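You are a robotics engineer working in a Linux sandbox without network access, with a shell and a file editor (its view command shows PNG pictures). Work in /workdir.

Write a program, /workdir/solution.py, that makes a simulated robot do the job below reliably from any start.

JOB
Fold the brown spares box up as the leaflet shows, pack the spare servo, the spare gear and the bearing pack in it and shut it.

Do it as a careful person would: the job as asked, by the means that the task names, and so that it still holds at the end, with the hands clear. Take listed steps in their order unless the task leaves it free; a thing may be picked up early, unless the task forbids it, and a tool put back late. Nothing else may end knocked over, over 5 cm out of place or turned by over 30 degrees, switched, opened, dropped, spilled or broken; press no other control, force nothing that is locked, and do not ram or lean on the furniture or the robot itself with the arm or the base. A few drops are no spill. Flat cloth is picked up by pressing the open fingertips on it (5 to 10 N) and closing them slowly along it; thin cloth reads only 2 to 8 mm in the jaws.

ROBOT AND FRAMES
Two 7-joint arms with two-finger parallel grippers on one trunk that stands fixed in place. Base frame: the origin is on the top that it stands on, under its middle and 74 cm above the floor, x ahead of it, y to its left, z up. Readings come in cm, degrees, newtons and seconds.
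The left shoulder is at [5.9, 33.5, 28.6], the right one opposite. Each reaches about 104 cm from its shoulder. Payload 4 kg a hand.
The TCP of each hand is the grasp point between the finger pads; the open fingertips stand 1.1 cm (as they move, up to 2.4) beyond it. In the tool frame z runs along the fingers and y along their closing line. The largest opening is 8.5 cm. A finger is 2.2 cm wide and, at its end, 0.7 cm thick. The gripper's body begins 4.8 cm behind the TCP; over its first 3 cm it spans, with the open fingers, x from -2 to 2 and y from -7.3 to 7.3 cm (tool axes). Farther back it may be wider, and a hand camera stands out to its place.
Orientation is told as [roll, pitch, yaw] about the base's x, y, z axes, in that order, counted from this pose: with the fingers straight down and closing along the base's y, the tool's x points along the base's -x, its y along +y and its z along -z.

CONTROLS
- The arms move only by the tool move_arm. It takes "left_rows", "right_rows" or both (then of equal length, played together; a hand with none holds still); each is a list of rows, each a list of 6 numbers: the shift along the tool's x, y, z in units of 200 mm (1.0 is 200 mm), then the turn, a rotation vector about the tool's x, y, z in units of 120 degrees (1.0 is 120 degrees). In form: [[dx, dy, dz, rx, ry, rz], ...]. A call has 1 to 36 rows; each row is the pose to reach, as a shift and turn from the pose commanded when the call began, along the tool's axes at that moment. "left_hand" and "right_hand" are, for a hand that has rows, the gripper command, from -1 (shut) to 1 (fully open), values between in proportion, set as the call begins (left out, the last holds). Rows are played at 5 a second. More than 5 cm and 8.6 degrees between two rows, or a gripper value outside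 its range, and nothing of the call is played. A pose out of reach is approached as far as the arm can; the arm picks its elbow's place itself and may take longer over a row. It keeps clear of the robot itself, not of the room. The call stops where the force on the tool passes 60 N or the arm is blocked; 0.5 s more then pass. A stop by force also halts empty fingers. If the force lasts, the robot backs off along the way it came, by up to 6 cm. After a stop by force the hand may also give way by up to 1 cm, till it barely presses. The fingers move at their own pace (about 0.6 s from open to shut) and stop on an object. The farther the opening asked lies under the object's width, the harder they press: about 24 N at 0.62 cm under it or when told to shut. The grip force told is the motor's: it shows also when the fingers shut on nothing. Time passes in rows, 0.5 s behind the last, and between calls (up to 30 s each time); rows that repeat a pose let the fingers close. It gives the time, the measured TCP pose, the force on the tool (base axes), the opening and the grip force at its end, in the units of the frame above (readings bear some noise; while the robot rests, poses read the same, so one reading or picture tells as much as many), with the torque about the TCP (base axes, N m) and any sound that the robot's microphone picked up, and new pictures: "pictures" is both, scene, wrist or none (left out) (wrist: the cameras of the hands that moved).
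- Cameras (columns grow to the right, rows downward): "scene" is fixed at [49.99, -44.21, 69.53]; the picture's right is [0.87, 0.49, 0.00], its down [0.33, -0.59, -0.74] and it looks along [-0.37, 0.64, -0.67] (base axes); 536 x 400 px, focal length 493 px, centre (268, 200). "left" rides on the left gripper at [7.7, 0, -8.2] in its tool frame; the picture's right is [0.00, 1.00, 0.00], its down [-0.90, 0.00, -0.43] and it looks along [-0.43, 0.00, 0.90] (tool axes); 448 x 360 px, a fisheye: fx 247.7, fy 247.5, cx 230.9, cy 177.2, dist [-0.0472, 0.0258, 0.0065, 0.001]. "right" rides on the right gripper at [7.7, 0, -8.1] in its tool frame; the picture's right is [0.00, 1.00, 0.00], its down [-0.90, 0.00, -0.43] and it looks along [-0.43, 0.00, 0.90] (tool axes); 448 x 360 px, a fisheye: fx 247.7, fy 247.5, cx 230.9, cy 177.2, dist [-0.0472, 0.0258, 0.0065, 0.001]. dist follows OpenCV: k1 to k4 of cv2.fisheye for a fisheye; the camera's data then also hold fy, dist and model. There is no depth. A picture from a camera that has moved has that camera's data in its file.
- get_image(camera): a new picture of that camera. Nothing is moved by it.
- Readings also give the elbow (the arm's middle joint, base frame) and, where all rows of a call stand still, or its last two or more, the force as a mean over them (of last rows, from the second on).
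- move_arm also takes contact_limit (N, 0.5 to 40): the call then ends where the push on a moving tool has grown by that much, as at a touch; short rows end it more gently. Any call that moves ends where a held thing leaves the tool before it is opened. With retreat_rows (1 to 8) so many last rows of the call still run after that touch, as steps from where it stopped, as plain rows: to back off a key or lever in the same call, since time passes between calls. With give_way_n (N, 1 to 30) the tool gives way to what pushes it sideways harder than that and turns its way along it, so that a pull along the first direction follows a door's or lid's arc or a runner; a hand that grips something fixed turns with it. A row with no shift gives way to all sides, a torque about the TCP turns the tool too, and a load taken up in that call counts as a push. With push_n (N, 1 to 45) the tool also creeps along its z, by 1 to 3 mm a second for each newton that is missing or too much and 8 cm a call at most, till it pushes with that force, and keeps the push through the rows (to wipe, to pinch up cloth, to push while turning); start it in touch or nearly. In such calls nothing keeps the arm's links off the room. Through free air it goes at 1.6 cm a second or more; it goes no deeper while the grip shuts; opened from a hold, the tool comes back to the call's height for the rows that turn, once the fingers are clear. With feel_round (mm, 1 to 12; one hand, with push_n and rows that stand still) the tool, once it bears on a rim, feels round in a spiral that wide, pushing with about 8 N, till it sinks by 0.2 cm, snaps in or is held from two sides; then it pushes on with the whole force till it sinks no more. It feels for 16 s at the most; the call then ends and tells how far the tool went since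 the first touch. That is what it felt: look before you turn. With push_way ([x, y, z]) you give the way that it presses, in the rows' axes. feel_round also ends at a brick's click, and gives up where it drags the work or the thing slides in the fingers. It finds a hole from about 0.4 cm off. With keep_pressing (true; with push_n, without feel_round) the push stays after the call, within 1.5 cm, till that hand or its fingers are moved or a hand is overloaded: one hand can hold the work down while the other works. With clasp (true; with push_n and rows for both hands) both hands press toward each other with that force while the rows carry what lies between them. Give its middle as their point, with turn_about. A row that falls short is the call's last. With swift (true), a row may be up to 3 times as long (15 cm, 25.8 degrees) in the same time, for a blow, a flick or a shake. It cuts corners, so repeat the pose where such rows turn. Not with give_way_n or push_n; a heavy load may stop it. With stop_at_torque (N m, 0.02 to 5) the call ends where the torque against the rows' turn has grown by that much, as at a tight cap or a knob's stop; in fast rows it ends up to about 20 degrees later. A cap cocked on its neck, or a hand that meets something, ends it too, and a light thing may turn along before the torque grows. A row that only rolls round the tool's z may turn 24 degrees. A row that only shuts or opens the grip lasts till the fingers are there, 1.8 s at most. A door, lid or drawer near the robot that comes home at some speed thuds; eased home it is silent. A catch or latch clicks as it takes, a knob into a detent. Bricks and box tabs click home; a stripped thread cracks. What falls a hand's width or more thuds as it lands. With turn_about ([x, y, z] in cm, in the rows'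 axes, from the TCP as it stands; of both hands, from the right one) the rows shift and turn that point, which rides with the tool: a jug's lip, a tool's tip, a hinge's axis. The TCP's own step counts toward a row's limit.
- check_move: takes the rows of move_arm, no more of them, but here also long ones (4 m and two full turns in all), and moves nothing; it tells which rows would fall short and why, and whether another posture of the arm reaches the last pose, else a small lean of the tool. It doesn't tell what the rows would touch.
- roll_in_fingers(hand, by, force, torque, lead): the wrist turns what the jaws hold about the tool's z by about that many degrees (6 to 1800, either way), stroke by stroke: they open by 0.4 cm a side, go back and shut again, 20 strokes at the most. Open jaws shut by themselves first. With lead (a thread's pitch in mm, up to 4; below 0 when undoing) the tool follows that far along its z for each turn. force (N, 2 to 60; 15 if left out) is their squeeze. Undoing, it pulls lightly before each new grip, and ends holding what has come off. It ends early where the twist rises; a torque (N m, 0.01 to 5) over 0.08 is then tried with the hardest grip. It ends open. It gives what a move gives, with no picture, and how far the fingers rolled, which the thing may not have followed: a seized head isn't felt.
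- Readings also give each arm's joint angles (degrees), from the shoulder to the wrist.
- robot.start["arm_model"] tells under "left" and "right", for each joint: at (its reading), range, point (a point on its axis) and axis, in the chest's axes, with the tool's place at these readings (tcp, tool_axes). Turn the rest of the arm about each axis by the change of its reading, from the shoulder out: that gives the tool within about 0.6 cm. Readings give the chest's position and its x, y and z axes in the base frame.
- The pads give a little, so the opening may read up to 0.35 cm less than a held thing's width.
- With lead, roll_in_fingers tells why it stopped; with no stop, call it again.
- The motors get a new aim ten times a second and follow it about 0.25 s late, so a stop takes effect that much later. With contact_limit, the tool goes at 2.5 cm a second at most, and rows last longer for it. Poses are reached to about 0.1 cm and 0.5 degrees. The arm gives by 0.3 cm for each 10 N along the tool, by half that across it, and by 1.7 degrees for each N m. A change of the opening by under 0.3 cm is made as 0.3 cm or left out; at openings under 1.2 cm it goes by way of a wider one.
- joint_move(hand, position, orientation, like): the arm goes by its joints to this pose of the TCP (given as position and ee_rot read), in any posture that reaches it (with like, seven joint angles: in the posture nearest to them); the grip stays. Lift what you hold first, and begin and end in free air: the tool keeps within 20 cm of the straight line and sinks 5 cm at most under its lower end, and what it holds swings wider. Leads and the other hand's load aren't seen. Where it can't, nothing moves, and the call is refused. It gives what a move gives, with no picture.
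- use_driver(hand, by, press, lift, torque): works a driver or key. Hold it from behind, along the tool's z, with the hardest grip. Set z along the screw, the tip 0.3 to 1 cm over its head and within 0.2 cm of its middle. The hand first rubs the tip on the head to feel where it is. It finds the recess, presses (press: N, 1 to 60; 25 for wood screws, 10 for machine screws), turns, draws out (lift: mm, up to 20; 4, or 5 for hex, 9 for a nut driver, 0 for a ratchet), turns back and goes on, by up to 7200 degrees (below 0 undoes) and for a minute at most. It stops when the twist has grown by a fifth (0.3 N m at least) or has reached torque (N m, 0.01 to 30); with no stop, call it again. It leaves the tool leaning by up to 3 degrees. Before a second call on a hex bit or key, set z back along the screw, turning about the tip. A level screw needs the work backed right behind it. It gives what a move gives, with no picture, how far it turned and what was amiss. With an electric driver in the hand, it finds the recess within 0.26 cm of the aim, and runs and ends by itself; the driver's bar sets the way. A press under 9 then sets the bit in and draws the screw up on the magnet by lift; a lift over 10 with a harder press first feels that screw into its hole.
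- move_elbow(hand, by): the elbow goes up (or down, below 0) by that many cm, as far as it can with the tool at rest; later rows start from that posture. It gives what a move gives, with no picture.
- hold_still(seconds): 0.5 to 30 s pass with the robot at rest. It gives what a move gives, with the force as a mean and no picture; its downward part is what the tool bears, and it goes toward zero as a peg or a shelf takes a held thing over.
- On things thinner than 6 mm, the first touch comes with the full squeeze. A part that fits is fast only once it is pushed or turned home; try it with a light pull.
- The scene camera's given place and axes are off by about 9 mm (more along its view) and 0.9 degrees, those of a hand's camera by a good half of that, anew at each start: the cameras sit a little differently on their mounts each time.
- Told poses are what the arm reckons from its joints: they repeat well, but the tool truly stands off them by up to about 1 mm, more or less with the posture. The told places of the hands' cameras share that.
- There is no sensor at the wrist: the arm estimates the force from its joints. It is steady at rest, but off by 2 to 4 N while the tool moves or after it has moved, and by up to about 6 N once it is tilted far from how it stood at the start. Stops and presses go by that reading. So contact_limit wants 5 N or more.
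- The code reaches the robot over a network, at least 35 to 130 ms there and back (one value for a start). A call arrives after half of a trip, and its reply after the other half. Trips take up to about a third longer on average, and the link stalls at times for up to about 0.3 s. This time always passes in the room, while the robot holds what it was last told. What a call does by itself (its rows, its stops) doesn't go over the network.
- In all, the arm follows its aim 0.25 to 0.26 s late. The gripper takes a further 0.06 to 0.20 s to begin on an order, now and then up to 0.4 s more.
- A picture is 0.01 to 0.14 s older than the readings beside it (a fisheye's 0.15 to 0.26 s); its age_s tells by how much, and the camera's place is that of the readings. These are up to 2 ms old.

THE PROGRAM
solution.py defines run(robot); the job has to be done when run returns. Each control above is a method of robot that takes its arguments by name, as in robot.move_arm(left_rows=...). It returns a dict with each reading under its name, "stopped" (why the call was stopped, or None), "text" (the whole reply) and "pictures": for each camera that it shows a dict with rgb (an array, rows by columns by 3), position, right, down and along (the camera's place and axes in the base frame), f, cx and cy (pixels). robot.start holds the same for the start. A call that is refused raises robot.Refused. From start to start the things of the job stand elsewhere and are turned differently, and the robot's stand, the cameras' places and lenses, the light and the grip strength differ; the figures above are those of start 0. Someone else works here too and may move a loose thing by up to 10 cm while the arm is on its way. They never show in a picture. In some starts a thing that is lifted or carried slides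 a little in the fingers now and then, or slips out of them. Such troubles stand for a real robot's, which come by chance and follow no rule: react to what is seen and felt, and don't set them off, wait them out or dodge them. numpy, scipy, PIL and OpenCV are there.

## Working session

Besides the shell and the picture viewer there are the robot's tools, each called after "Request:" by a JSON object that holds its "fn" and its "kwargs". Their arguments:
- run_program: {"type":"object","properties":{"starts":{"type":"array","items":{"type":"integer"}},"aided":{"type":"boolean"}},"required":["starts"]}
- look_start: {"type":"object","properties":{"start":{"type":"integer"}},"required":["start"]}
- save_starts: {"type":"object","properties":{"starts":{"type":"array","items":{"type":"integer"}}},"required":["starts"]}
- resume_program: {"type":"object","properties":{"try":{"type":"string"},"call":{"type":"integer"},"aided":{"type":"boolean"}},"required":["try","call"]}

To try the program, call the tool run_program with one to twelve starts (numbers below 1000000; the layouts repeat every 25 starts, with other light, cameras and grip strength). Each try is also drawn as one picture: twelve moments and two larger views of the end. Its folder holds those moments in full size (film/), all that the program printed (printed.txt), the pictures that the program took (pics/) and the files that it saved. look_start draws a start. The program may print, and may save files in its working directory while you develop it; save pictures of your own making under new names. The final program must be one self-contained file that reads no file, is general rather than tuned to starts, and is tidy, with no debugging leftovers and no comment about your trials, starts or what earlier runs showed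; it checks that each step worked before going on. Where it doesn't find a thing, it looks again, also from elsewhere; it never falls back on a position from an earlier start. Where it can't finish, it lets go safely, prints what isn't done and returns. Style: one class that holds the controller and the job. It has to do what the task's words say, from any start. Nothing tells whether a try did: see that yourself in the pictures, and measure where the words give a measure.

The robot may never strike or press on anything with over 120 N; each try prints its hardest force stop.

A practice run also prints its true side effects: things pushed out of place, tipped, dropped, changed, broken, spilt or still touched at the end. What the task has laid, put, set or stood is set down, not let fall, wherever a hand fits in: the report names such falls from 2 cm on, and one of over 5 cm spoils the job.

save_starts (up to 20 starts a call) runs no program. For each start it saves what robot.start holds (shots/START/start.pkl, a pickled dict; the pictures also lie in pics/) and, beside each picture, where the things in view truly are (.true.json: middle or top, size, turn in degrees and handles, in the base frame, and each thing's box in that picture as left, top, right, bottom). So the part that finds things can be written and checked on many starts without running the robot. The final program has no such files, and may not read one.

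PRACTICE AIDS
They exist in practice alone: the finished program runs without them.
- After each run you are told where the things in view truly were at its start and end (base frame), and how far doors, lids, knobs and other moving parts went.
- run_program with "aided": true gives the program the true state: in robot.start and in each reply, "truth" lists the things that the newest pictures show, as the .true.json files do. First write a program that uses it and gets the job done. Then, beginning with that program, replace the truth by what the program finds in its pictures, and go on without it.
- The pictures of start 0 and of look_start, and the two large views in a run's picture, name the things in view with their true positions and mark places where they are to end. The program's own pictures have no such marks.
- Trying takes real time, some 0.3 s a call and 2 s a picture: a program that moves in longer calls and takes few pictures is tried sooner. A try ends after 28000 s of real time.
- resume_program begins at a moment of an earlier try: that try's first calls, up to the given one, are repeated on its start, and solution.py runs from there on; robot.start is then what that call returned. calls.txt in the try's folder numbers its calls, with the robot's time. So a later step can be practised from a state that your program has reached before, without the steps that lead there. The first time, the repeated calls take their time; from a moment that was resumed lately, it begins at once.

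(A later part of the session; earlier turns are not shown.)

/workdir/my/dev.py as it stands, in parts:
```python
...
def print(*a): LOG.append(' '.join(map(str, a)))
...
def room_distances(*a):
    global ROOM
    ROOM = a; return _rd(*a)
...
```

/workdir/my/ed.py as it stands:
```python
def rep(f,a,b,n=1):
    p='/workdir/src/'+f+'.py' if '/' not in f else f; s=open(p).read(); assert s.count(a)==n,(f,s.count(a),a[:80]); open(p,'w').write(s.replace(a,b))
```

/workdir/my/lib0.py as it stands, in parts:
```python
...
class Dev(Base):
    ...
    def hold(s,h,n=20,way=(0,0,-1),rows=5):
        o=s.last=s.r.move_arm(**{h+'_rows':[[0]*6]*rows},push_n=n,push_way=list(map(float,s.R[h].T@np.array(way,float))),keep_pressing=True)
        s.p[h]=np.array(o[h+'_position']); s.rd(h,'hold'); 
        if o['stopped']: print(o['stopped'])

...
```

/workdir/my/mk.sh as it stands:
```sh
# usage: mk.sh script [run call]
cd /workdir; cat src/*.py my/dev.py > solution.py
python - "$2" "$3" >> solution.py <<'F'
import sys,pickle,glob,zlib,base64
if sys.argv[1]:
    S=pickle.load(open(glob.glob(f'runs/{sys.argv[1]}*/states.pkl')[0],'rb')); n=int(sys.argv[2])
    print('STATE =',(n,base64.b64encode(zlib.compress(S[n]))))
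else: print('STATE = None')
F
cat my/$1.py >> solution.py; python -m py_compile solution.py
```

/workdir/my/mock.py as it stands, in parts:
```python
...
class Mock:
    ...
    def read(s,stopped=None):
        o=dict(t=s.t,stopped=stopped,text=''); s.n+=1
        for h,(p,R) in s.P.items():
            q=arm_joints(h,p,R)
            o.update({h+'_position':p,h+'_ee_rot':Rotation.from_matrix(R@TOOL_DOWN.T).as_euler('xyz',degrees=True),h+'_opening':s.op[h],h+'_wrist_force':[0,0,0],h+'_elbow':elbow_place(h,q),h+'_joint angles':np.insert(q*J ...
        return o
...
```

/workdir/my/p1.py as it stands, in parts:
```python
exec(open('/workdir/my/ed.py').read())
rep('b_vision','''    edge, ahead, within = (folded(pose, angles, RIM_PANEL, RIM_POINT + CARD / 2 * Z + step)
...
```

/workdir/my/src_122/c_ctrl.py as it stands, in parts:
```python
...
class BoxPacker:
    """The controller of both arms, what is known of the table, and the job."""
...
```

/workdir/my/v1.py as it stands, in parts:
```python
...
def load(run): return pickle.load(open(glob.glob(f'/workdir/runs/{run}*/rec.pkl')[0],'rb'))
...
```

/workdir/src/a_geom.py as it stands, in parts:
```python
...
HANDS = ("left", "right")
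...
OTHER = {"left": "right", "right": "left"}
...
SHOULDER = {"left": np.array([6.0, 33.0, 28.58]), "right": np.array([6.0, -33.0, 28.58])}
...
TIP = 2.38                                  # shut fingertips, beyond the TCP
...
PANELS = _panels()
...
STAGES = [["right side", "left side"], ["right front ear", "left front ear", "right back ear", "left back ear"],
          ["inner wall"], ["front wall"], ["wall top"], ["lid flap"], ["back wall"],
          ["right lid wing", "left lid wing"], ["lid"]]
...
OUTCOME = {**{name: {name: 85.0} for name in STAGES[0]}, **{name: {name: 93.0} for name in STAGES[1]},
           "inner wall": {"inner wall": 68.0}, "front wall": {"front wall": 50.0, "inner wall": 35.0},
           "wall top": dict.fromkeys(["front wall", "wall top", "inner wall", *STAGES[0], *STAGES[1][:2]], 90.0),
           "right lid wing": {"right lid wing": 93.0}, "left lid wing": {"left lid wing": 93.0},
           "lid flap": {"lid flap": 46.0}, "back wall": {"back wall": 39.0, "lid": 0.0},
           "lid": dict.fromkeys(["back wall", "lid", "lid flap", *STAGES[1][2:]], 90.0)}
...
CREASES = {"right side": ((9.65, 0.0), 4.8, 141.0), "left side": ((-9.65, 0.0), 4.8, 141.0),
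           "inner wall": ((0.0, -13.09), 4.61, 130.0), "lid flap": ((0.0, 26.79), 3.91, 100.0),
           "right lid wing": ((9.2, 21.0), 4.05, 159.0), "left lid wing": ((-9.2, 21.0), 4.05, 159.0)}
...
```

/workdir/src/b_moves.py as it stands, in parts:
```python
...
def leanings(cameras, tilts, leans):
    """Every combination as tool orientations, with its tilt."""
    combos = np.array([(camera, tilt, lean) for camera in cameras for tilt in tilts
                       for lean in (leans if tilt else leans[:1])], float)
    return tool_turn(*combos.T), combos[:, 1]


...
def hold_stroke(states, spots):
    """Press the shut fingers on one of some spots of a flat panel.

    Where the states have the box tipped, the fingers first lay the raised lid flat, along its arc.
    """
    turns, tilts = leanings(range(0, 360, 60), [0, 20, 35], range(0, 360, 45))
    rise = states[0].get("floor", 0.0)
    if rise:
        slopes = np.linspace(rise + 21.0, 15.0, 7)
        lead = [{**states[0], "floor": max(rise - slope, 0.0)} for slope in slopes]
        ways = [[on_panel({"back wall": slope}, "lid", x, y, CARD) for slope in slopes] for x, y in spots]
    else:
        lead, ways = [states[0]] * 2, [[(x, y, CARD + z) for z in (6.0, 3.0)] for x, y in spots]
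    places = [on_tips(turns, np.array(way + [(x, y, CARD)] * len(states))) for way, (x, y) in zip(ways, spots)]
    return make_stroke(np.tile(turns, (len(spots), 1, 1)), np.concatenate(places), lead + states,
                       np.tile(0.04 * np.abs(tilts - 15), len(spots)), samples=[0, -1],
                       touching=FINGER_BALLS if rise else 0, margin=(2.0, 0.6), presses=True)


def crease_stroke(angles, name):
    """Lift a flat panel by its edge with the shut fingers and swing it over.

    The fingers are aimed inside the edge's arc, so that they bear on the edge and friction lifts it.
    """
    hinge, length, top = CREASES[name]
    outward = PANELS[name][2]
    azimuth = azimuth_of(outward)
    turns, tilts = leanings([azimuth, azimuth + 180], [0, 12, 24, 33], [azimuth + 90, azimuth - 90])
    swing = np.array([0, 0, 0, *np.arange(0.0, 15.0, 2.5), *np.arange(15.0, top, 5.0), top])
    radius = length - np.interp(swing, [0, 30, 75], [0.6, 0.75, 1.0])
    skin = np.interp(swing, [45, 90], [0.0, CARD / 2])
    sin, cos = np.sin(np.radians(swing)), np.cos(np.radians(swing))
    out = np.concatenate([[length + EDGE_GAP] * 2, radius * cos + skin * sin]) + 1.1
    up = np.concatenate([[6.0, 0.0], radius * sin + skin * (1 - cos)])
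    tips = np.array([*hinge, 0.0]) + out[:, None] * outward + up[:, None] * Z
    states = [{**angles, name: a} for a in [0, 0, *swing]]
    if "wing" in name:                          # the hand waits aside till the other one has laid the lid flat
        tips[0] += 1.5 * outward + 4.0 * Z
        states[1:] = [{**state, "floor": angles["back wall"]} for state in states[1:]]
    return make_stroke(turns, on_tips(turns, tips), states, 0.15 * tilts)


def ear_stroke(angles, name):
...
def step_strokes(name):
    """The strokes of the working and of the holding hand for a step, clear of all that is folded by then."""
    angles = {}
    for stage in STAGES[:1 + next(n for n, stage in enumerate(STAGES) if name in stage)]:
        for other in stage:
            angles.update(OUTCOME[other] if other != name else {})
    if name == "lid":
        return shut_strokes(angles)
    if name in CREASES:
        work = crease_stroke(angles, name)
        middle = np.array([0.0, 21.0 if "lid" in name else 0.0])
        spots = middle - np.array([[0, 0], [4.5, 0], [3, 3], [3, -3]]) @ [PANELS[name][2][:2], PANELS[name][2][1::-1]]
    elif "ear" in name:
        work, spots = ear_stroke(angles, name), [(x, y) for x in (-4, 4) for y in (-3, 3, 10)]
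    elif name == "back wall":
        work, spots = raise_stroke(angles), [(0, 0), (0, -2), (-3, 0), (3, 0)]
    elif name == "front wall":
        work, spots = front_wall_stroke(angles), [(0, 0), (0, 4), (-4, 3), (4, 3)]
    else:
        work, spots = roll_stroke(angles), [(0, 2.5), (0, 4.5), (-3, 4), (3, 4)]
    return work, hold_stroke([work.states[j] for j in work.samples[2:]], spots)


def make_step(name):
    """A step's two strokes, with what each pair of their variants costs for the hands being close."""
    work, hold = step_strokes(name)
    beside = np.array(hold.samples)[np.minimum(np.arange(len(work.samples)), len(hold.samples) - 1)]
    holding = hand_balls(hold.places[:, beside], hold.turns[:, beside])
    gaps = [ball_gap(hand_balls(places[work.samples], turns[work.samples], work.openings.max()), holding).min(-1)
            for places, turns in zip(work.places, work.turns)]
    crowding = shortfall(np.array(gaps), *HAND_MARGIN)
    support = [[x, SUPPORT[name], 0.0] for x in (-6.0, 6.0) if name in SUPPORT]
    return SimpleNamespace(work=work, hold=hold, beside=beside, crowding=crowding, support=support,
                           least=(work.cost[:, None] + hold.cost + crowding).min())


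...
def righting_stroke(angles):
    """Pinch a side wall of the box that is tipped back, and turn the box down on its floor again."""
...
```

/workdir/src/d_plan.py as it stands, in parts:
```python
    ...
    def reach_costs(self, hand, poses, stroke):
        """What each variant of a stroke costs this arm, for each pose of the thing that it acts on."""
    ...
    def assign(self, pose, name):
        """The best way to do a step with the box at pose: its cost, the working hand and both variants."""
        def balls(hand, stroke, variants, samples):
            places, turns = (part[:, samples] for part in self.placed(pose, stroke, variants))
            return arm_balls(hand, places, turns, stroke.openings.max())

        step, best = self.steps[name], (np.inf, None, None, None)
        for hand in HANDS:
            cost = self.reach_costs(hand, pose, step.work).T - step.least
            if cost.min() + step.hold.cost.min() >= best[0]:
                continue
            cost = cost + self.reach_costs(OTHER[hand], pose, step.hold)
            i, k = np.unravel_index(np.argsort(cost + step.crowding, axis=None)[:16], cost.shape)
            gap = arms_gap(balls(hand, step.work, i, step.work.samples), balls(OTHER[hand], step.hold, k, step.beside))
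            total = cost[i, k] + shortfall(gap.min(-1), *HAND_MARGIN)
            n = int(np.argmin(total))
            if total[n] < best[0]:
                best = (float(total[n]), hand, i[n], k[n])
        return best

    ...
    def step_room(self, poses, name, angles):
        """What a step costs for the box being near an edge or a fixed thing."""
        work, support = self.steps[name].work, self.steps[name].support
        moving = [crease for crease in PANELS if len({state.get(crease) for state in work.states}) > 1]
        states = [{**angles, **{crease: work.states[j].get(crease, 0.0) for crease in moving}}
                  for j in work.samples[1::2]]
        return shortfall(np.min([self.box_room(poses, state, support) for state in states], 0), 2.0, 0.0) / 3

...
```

```bash
cd /workdir; sed -n '/== 616/,/== 766/p' runs/116_start870020/log.txt | cut -c1-200; grep -h "FAILED" runs/1[01]*/log.txt | sort | uniq -c; sleep 420; cut -c1-330 my/mock_a.txt my/mock_b.txt
```

```text
== 616 right lid wing t=1094
  by right x -1.0 0.0 0.0 z 0.0 0.4 -0.9 hold -4.5 22.4 3.0 z -0.0 -0.6 -0.8
  hold [0.02, 0.01] [-3.9 -3.5 35.3] 
  edge True -0.08 lag 1.46 z -0.11 F 13.4 -1.0 
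  look 655 [ 29.   18.7 -32. ] err [-0.03, -0.12, 0.11]  {'llw': (116, 94), 'rlw': (19, 24)}
  NOTE close ['left', 'left', 'scene']
  look 673 [ 29.   18.7 -32. ] err [-0.09, -0.1, 0.2]  {'llw': (116, 94), 'rlw': (0, 24)}
  FAILED right lid wing
== 673 right lid wing t=1196
  NOTE look took 9 calls
  by right x 1.0 -0.0 -0.0 z 0.0 0.4 -0.9 hold -3.0 24.8 3.0 z -0.0 -0.3 -0.9
  hold [0.01, 0.02] [-6.6 -3.9 38.3] 
  edge False -1.6 lag 0.56 z 0.09 F 7.5 2.2 NOTE
  NOTE unlikely
  look 719 [ 29.   18.7 -32. ] err [-0.24, 0.03, 0.1]  {'llw': (116, 94), 'rlw': (33, 31)}
  posture 728 right 11 bend 34.8 True 1.4s 1
  NOTE close ['left', 'right', 'scene']
  NOTE unlikely
  look 734 [ 29.   18.7 -32. ] err [-0.1, -0.06, 0.15]  {'llw': (116, 94), 'rlw': (32, 31)}
  FAILED right lid wing
== 734 right lid wing t=1282
  by right x -1.0 0.0 0.0 z 0.0 0.2 -1.0 hold -3.0 24.8 3.0 z -0.0 -0.3 -0.9
  hold [0.01, 0.02] [-8.9 -4.4 42.5] 
  look 766 [ 29.   18.7 -32. ] err [-0.13, -0.05, -0.5]  {'llw': (116, 94), 'rlw': (93, 94)}
== 766 back wall t=1342
      2   FAILED back wall
      2   FAILED front wall
      3   FAILED right lid wing
0 ok t=1115 calls=513 cpu=28 parks=12 tows=6 cal=7  | rs:3 ls:3 rfe:2 | rbe:7 lbe:1 | lfe:4 iw:5 fw:7 wt:7 lf:7 | bw:4 rlw:4 | llw:10 | l:11 servo[ 17. -14.]->l[ -6. -14.] gear[  4. -12.]->l[-2. 54.] [up [1.6, 1.1] n=25] [up [1.4, 1.1] n=25] servo[ -6. -14.]->l[ 17. -20.] gear[-2. 54.]->l[ 22. -16.] pack[18. 61.]->l[ 26. -21.]
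1 ok t=1090 calls=499 cpu=29 parks=11 tows=4 cal=7  | ls:10 | rs:2 rbe:7 rfe:1 lfe:2 lbe:6 iw:2 fw:4 wt:6 | lf:2 bw:3 rlw:5 llw:7 | l:7 servo[ 5. 15.]->r[ 38. -50.] gear[19. 13.]->r[ 50. -50.] [up [2.9, 1.3] n=20] [up [2.9, 1.3] n=20] servo[ 38. -50.]->r[23. 19.] gear[ 50. -50.]->r[29. 21.] pack[ 18. -59.]->r[31. 14.]
2 ok t=1147 calls=527 cpu=28 parks=14 tows=8 cal=7  | ls:3 rs:4 lbe:6 lfe:1 rfe:1 | rbe:6 iw:3 fw:3 wt:8 lf:3 bw:4 rlw:6 | llw:6 | l:6 pack[ 16. -24.]->l[26. 42.] [up [4.1, 1.9] n=21] [up [3.5, 2.2] n=26] servo[16. 43.]->l[ 28. -22.] gear[ 8. 56.]->l[ 27. -28.] pack[26. 42.]->l[ 21. -28.]
3 ok t=1115 calls=519 cpu=33 parks=12 tows=5 cal=7  | rs:2 ls:6 rfe:1 rbe:7 | lbe:1 | lfe:3 iw:5 fw:7 wt:7 | lf:6 bw:5 rlw:3 | llw:10 | l:9 servo[  6. -22.]->l[ -2. -14.] gear[ 18. -19.]->l[22. 66.] pack[19. 55.]->l[10. 58.] [up [1.6, 1.1] n=24] [up [1.6, 1.1] n=24] servo[ -2. -14.]->l[ 18. -20.] gear[22. 66.]->l[ 23. -16.] pack
4 ok t=1038 calls=488 cpu=46 parks=10 tows=5 cal=7  | rs:3 ls:3 rbe:4 lbe:3 rfe:6 | lfe:2 iw:2 fw:7 wt:7 lf:6 bw:5 rlw:4 | llw:2 | l:7 pack[30. 10.]->r[ 6. 14.] [up [1.3, 1.1] n=31] [up [9.9, 2.2] n=17] servo[ 24. -64.]->r[ 26. -35.] gear[ -1. -62.]->r[ 31. -30.] pack[ 6. 14.]->r[ 35. -35.]
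5 ok t=1090 calls=506 cpu=50 parks=12 tows=5 cal=7  | ls:2 rs:4 lbe:5 lfe:2 | rbe:5 rfe:4 iw:3 fw:7 wt:7 lf:5 bw:3 rlw:4 | llw:5 | l:7 servo[33. 15.]->r[ 38. -46.] gear[11. 25.]->r[ 26. -46.] [up [2.4, 3.0] n=18] [up [3.2, 2.4] n=17] servo[ 38. -46.]->r[39. 24.] gear[ 26. -46.]->r[33. 26.] pack[ 23. -56.]->r[34. 32.]
6 ok t=1153 calls=531 cpu=28 parks=10 tows=7 cal=7  | ls:10 | rs:7 rfe:2 lfe:4 lbe:7 | rbe:2 iw:2 fw:3 wt:7 | lf:2 bw:3 llw:7 | rlw:7 | l:6 servo[24. 17.]->r[ 38. -42.] gear[7. 9.]->r[ 30. -50.] pack[ 22. -44.]->r[ 22. -58.] [up [3.4, 3.0] n=18] [up [2.1, 4.8] n=11] servo[ 38. -42.]->r[19. 27.] gear[ 30. -50.]->r[26. 27.] pack[ 
   slow route 2 212
7 ok t=1116 calls=513 cpu=34 parks=10 tows=5 cal=7  | rs:3 ls:3 rfe:1 | rbe:7 lbe:1 | lfe:2 iw:5 fw:7 wt:7 | lf:6 bw:5 rlw:4 | llw:10 | l:10 servo[ 27. -15.]->l[  2. -18.] gear[ 12. -16.]->l[-18.  58.] pack[20. 58.]->l[18. 62.] [up [1.6, 1.2] n=26] [up [1.6, 1.2] n=26] servo[  2. -18.]->l[ 18. -21.] gear[-18.  58.]->l[ 23. -17.]
14 ok t=1041 calls=498 cpu=15 parks=10 tows=5 cal=7  | rs:7 ls:4 lfe:4 lbe:6 rfe:4 | rbe:10 iw:5 fw:6 wt:6 lf:3 bw:5 llw:6 | rlw:8 | l:6 servo[48. 51.]->l[58. 62.] gear[25. 58.]->l[46. 74.] [up [2.0, 4.7] n=22] [up [2.6, 6.2] n=16] servo[58. 62.]->l[25. 31.] gear[46. 74.]->l[30. 36.] pack[  3. -10.]->l[34. 32.]
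16 ok t=1020 calls=507 cpu=22 parks=12 tows=4 cal=7  | ls:6 | rs:7 lfe:2 rfe:2 lbe:5 | rbe:3 iw:5 fw:3 wt:7 lf:3 bw:4 llw:6 | rlw:9 l:7 servo[32. 63.]->l[38. 70.] gear[47. 58.]->l[50. 62.] pack[13.  8.]->r[-6. 14.] [up [1.8, 4.2] n=20] [up [2.1, 9.2] n=16] servo[38. 70.]->l[25. 25.] gear[50. 62.]->l[32. 26.] pack[-6. 14.]->r[34.
22 ok t=1055 calls=500 cpu=45 parks=10 tows=5 cal=7  | rs:2 ls:5 rfe:1 lfe:1 rbe:5 lbe:2 iw:2 fw:7 wt:6 lf:6 bw:5 rlw:6 | llw:3 | l:6 gear[ 26. -52.]->r[ 14. -54.] pack[26. 18.]->r[ 2. 14.] [up [1.0, 1.4] n=43] [up [5.7, 2.2] n=18] servo[ 25. -60.]->r[ 27. -38.] gear[ 14. -54.]->r[ 32. -33.] pack[ 2. 14.]->r[ 36. -38.]
   NOROUTE tow left None  | p[ 3. 16. 11.] q[-133.   28.  133.   22.   53.   13.] room 4.4 loose 13.3 other 13.9 | p[45. 47. 30.] q[20. 16. 89.  0. 75. -0.] room 4.2 loose 26.0 other 10.7 other at [24. 18. 10.] ['make_room', 'park', 'park', 'stand_off', 'travel'] 11s
23 ok t=1171 calls=537 cpu=49 parks=17 tows=9 cal=7  | ls:10 | rs:8 rbe:7 lbe:5 | lfe:3 | rfe:4 iw:5 | fw:4 wt:9 lf:5 bw:4 | rlw:7 | llw:10 | l:7 pack[ 25. -17.]->l[42. 38.] [up [inf, 3.8] n=14] [up [5.9, 2.3] n=17] servo[17. 43.]->l[ 31. -27.] gear[15. 54.]->l[ 28. -33.] pack[42. 38.]->l[ 22. -30.]
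11 ok t=1162 calls=533 cpu=27 parks=16 tows=6 cal=7  | ls:9 | rs:8 lfe:4 rfe:5 | lbe:7 | rbe:9 iw:2 fw:4 | wt:8 lf:3 bw:4 llw:8 rlw:11 | l:7 servo[32. 42.]->l[50. 58.] gear[22. 40.]->r[ 54. -34.] pack[ 13. -22.]->r[ 22. -26.] [up [2.5, inf] n=15] [up [2.5, inf] n=15] servo[50. 58.]->l[22. 32.] gear[ 54. -34.]->r[29. 33.] pack[ 2
10 ok t=1106 calls=500 cpu=31 parks=7 tows=5 cal=7  | ls:7 | rs:5 rfe:1 rbe:4 lbe:6 lfe:3 iw:7 fw:3 wt:7 lf:4 bw:3 llw:6 | rlw:2 | l:6 servo[ 0. 18.]->r[ 34. -54.] gear[10. 24.]->r[ 22. -50.] [up [2.3, 1.5] n=25] [up [2.1, 0.9] n=19] servo[ 34. -54.]->r[25. 13.] gear[ 22. -50.]->r[31. 16.] pack[ 20. -61.]->r[34. 11.]
9 ok t=985 calls=465 cpu=65 parks=10 tows=4 cal=7  | rs:2 ls:2 rfe:0 rbe:4 lfe:6 lbe:8 iw:5 fw:3 wt:3 | lf:2 bw:1 rlw:2 llw:6 | l:4 [up [3.1, 1.7] n=16] [up [3.1, 1.7] n=16] servo[ 26. -52.]->r[26. -5.] gear[ 22. -61.]->r[32. -7.] pack[ 9. 15.]->r[ 30. -13.]
8 ok t=1031 calls=477 cpu=42 parks=10 tows=2 cal=7  | rs:2 ls:2 rfe:0 rbe:5 lfe:1 lbe:1 iw:2 fw:4 wt:5 lf:5 bw:4 rlw:4 | llw:5 l:5 servo[ 29. -24.]->l[ 10. -14.] gear[ 25. -13.]->l[ -2. -14.] [up [1.1, 1.1] n=39] [up [2.5, 2.1] n=21] servo[ 10. -14.]->l[ 29. -30.] gear[ -2. -14.]->l[ 34. -25.] pack[21. 68.]->l[ 39. -30.]
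```

```bash
cd /workdir; cat > my/t_wing.py <<'E'
import glob,pickle,sys,time
exec(''.join(open(f).read() for f in sorted(glob.glob('/workdir/src/*.py'))))
np.set_printoptions(suppress=True,linewidth=200,precision=1)
W=pickle.load(open('my/world.pkl','rb'))
B=BoxPacker.__new__(BoxPacker)
angles={}
for st in STAGES[:7]:
    for n in st: angles.update(OUTCOME[n])
B.steps={n:make_step(n) for n in STAGES[7]}
print({n:(len(s.hold.cost),round(s.least,1)) for n,s in B.steps.items()})
for k in map(int,sys.argv[1:]):
    w=W[k]; B.table=w['table']; B.room=room_distances(w['leaflet'],w['walls'])
    P=np.stack(np.meshgrid(np.arange(0,60,3.),np.arange(-45,60,3.),np.arange(-180,180,15.)),-1).reshape(-1,3)
    P=P[np.max([np.linalg.norm(P[:,:2]-SHOULDER[h][:2],axis=-1) for h in HANDS],0)<74]
    for n,s in B.steps.items():
        r=B.step_room(P,n,angles); Q=P[r<np.inf]; r=r[r<np.inf]
        b=r+np.concatenate([(np.min([B.reach_costs(h,q,s.work) for h in HANDS],0)+(s.hold.cost+s.crowding).min(1)).min(1) for q in np.array_split(Q,20)])
        res=[]
        for j in np.argsort(b)[:250]:
            if b[j]==np.inf: break
            c,h,i,kk=B.assign(Q[j],n); res.append((c+r[j]+s.least,j,h,i,kk))
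        res.sort(key=lambda x:x[0]); c,j,h,i,kk=res[0]
        print(k,n,'best',round(c,1),'n<13',sum(x[0]<13 for x in res),Q[j],h,'room',round(r[j],1),'work',round(B.reach_costs(h,Q[j],s.work)[0,i],1),round(s.work.cost[i],1),'hold',round(B.reach_costs(OTHER[h],Q[j],s.hold)[0,kk],1),round(s.hold.cost[kk],1),'crowd',round(s.crowding[i,kk],1),s.hold.places[kk,-1]+TIP*s.hold.turns[kk,-1][:,2],s.hold.turns[kk,0][:,2])
E
time python my/t_wing.py 0 11 23 16
```

```text
{'right lid wing': (134, np.float64(2.3)), 'left lid wing': (134, np.float64(2.3))}
0 right lid wing best 6.2 n<13 26 [ 18. -12. -15.] left room 0.1 work 1.9 1.8 hold 3.1 1.3 crowd 1.1 [-4.5 21.   0.7] [ 0.2  0.2 -0.9]
0 left lid wing best 6.1 n<13 27 [  18.   12. -165.] right room 0.0 work 1.9 1.8 hold 3.1 1.3 crowd 1.1 [ 4.5 21.   0.7] [-0.2  0.2 -0.9]
11 right lid wing best 6.9 n<13 23 [ 24.  30. 165.] right room 0.2 work 2.6 0.0 hold 0.6 0.5 crowd 3.4 [-3.  18.   0.7] [ 0.2  0.2 -0.9]
11 left lid wing best 8.4 n<13 34 [ 24.  24. -30.] left room 0.4 work 3.9 1.8 hold 4.1 0.5 crowd 0.0 [ 3.  18.   0.7] [-0.2  0.2 -0.9]
23 right lid wing best 8.1 n<13 26 [ 24. -33. -90.] right room 0.0 work 3.1 1.8 hold 2.4 0.5 crowd 2.7 [-3.  18.   0.7] [ 0.2  0.2 -0.9]
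23 left lid wing best 9.1 n<13 6 [ 21.  39. -75.] left room 0.2 work 3.0 1.8 hold 3.2 0.5 crowd 2.7 [ 3.  18.   0.7] [-0.2  0.2 -0.9]
16 right lid wing best 7.8 n<13 59 [42. 30. 45.] left room 0.0 work 2.0 1.8 hold 3.0 0.5 crowd 2.7 [-3.  18.   0.7] [ 0.2  0.2 -0.9]
16 left lid wing best 7.6 n<13 127 [  42.   30. -105.] left room 0.0 work 2.9 1.8 hold 1.9 0.5 crowd 2.7 [ 3.  18.   0.7] [-0.2  0.2 -0.9]
real	0m14.567s
user	0m12.972s
sys	0m1.468s
```

```bash
cd /workdir; python - <<'E'
exec(open('/workdir/my/ed.py').read())
rep('b_moves','''    if name in CREASES:
        work = crease_stroke(angles, name)
        middle = np.array([0.0, 21.0 if "lid" in name else 0.0])
''','''    if "wing" in name:
        work, spots = crease_stroke(angles, name), [(-x * PANELS[name][2][0], y) for x in (2.5, 5.5) for y in (17, 20)]
    elif name in CREASES:
        work = crease_stroke(angles, name)
        middle = np.array([0.0, 21.0 if "lid" in name else 0.0])
''')
E
python my/t_wing.py 0 11 23 16; python - <<'E'
exec(open('/workdir/my/ed.py').read())
rep('b_moves','''    turns, tilts = leanings(range(0, 360, 60), [0, 20, 35], range(0, 360, 45))
    rise = states[0].get("floor", 0.0)
''','''    rise = states[0].get("floor", 0.0)
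    turns, tilts = leanings(range(0, 360, 30 if rise else 60), [0, 20, 35], range(0, 360, 45))
''')
E
python my/t_wing.py 0 11 23 16
```

```text
{'right lid wing': (120, np.float64(2.8)), 'left lid wing': (120, np.float64(2.8))}
0 right lid wing best 5.4 n<13 29 [ 18. -12. -15.] left room 0.1 work 1.9 1.8 hold 2.1 0.2 crowd 1.3 [-5.5 17.   0.7] [-0.2  0.2 -0.9]
0 left lid wing best 5.3 n<13 29 [  18.   12. -165.] right room 0.0 work 1.9 1.8 hold 2.1 0.2 crowd 1.3 [ 5.5 17.   0.7] [ 0.2  0.2 -0.9]
11 right lid wing best 6.5 n<13 32 [ 24.  30. 165.] right room 0.2 work 2.6 0.0 hold 1.7 1.5 crowd 1.9 [-2.5 17.   0.7] [ 0.2  0.2 -0.9]
11 left lid wing best 8.7 n<13 38 [ 24.  24. -30.] left room 0.4 work 3.9 1.8 hold 2.9 0.2 crowd 1.5 [ 5.5 17.   0.7] [ 0.2  0.2 -0.9]
23 right lid wing best 8.7 n<13 26 [ 24. -33. -90.] right room 0.0 work 3.1 1.8 hold 3.4 1.5 crowd 2.3 [-2.5 17.   0.7] [ 0.2  0.2 -0.9]
23 left lid wing best 6.7 n<13 10 [  18.  -15. -150.] right room 0.5 work 2.4 1.8 hold 2.3 0.2 crowd 1.5 [ 5.5 17.   0.7] [ 0.2  0.2 -0.9]
16 right lid wing best 6.7 n<13 85 [ 24.  21. -15.] left room 0.0 work 2.4 1.8 hold 2.9 0.2 crowd 1.5 [-5.5 17.   0.7] [-0.2  0.2 -0.9]
16 left lid wing best 8.0 n<13 134 [ 42.  30. 105.] right room 2.0 work 5.1 3.6 hold 0.5 0.2 crowd 0.4 [ 5.5 17.   0.7] [ 0.2  0.2 -0.9]
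{'right lid wing': (236, np.float64(2.1)), 'left lid wing': (236, np.float64(2.1))}
0 right lid wing best 2.8 n<13 33 [ 18. -12. -15.] left room 0.1 work 0.2 0.0 hold 0.7 0.3 crowd 1.8 [-2.5 17.   0.7] [ 0.3 -0.  -0.9]
0 left lid wing best 2.7 n<13 33 [  18.   12. -165.] right room 0.0 work 0.2 0.0 hold 0.7 0.3 crowd 1.8 [ 2.5 17.   0.7] [-0.3  0.  -0.9]
11 right lid wing best 6.5 n<13 38 [ 24.  30. 165.] right room 0.2 work 2.6 0.0 hold 1.7 1.5 crowd 1.9 [-2.5 17.   0.7] [ 0.2  0.2 -0.9]
11 left lid wing best 8.7 n<13 39 [ 24.  24. -30.] left room 0.4 work 3.9 1.8 hold 2.9 0.2 crowd 1.5 [ 5.5 17.   0.7] [ 0.2  0.2 -0.9]
23 right lid wing best 7.2 n<13 29 [  24.  -33. -105.] right room 0.0 work 1.4 0.0 hold 4.1 0.3 crowd 1.8 [-2.5 17.   0.7] [ 0.3 -0.  -0.9]
23 left lid wing best 6.7 n<13 10 [  18.  -15. -150.] right room 0.5 work 2.4 1.8 hold 2.3 0.2 crowd 1.5 [ 5.5 17.   0.7] [ 0.2  0.2 -0.9]
16 right lid wing best 6.7 n<13 86 [ 24.  21. -15.] left room 0.0 work 2.4 1.8 hold 2.9 0.2 crowd 1.5 [-5.5 17.   0.7] [-0.2  0.2 -0.9]
16 left lid wing best 6.9 n<13 137 [ 27.  27. -75.] left room 0.0 work 1.7 0.0 hold 3.5 0.3 crowd 1.8 [ 2.5 17.   0.7] [-0.3  0.  -0.9]
```

```bash
cd /workdir; python - <<'E'
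exec(open('/workdir/my/ed.py').read())
rep('d_plan','''        step, best = self.steps[name], (np.inf, None, None, None)
''','''        step, best = self.steps[name], (np.inf, None, None, None)
        if step.righting and all(np.isinf(self.reach_costs(hand, pose, step.righting)).all() for hand in HANDS):
            return best
''')
rep('b_moves','''    return SimpleNamespace(work=work, hold=hold, beside=beside, crowding=crowding, support=support,
''','''    righting = righting_stroke(work.states[0]) if "wing" in name else None
    return SimpleNamespace(work=work, hold=hold, beside=beside, crowding=crowding, support=support, righting=righting,
''')
E
sh my/mk.sh jv
```

```text
(no output)
```

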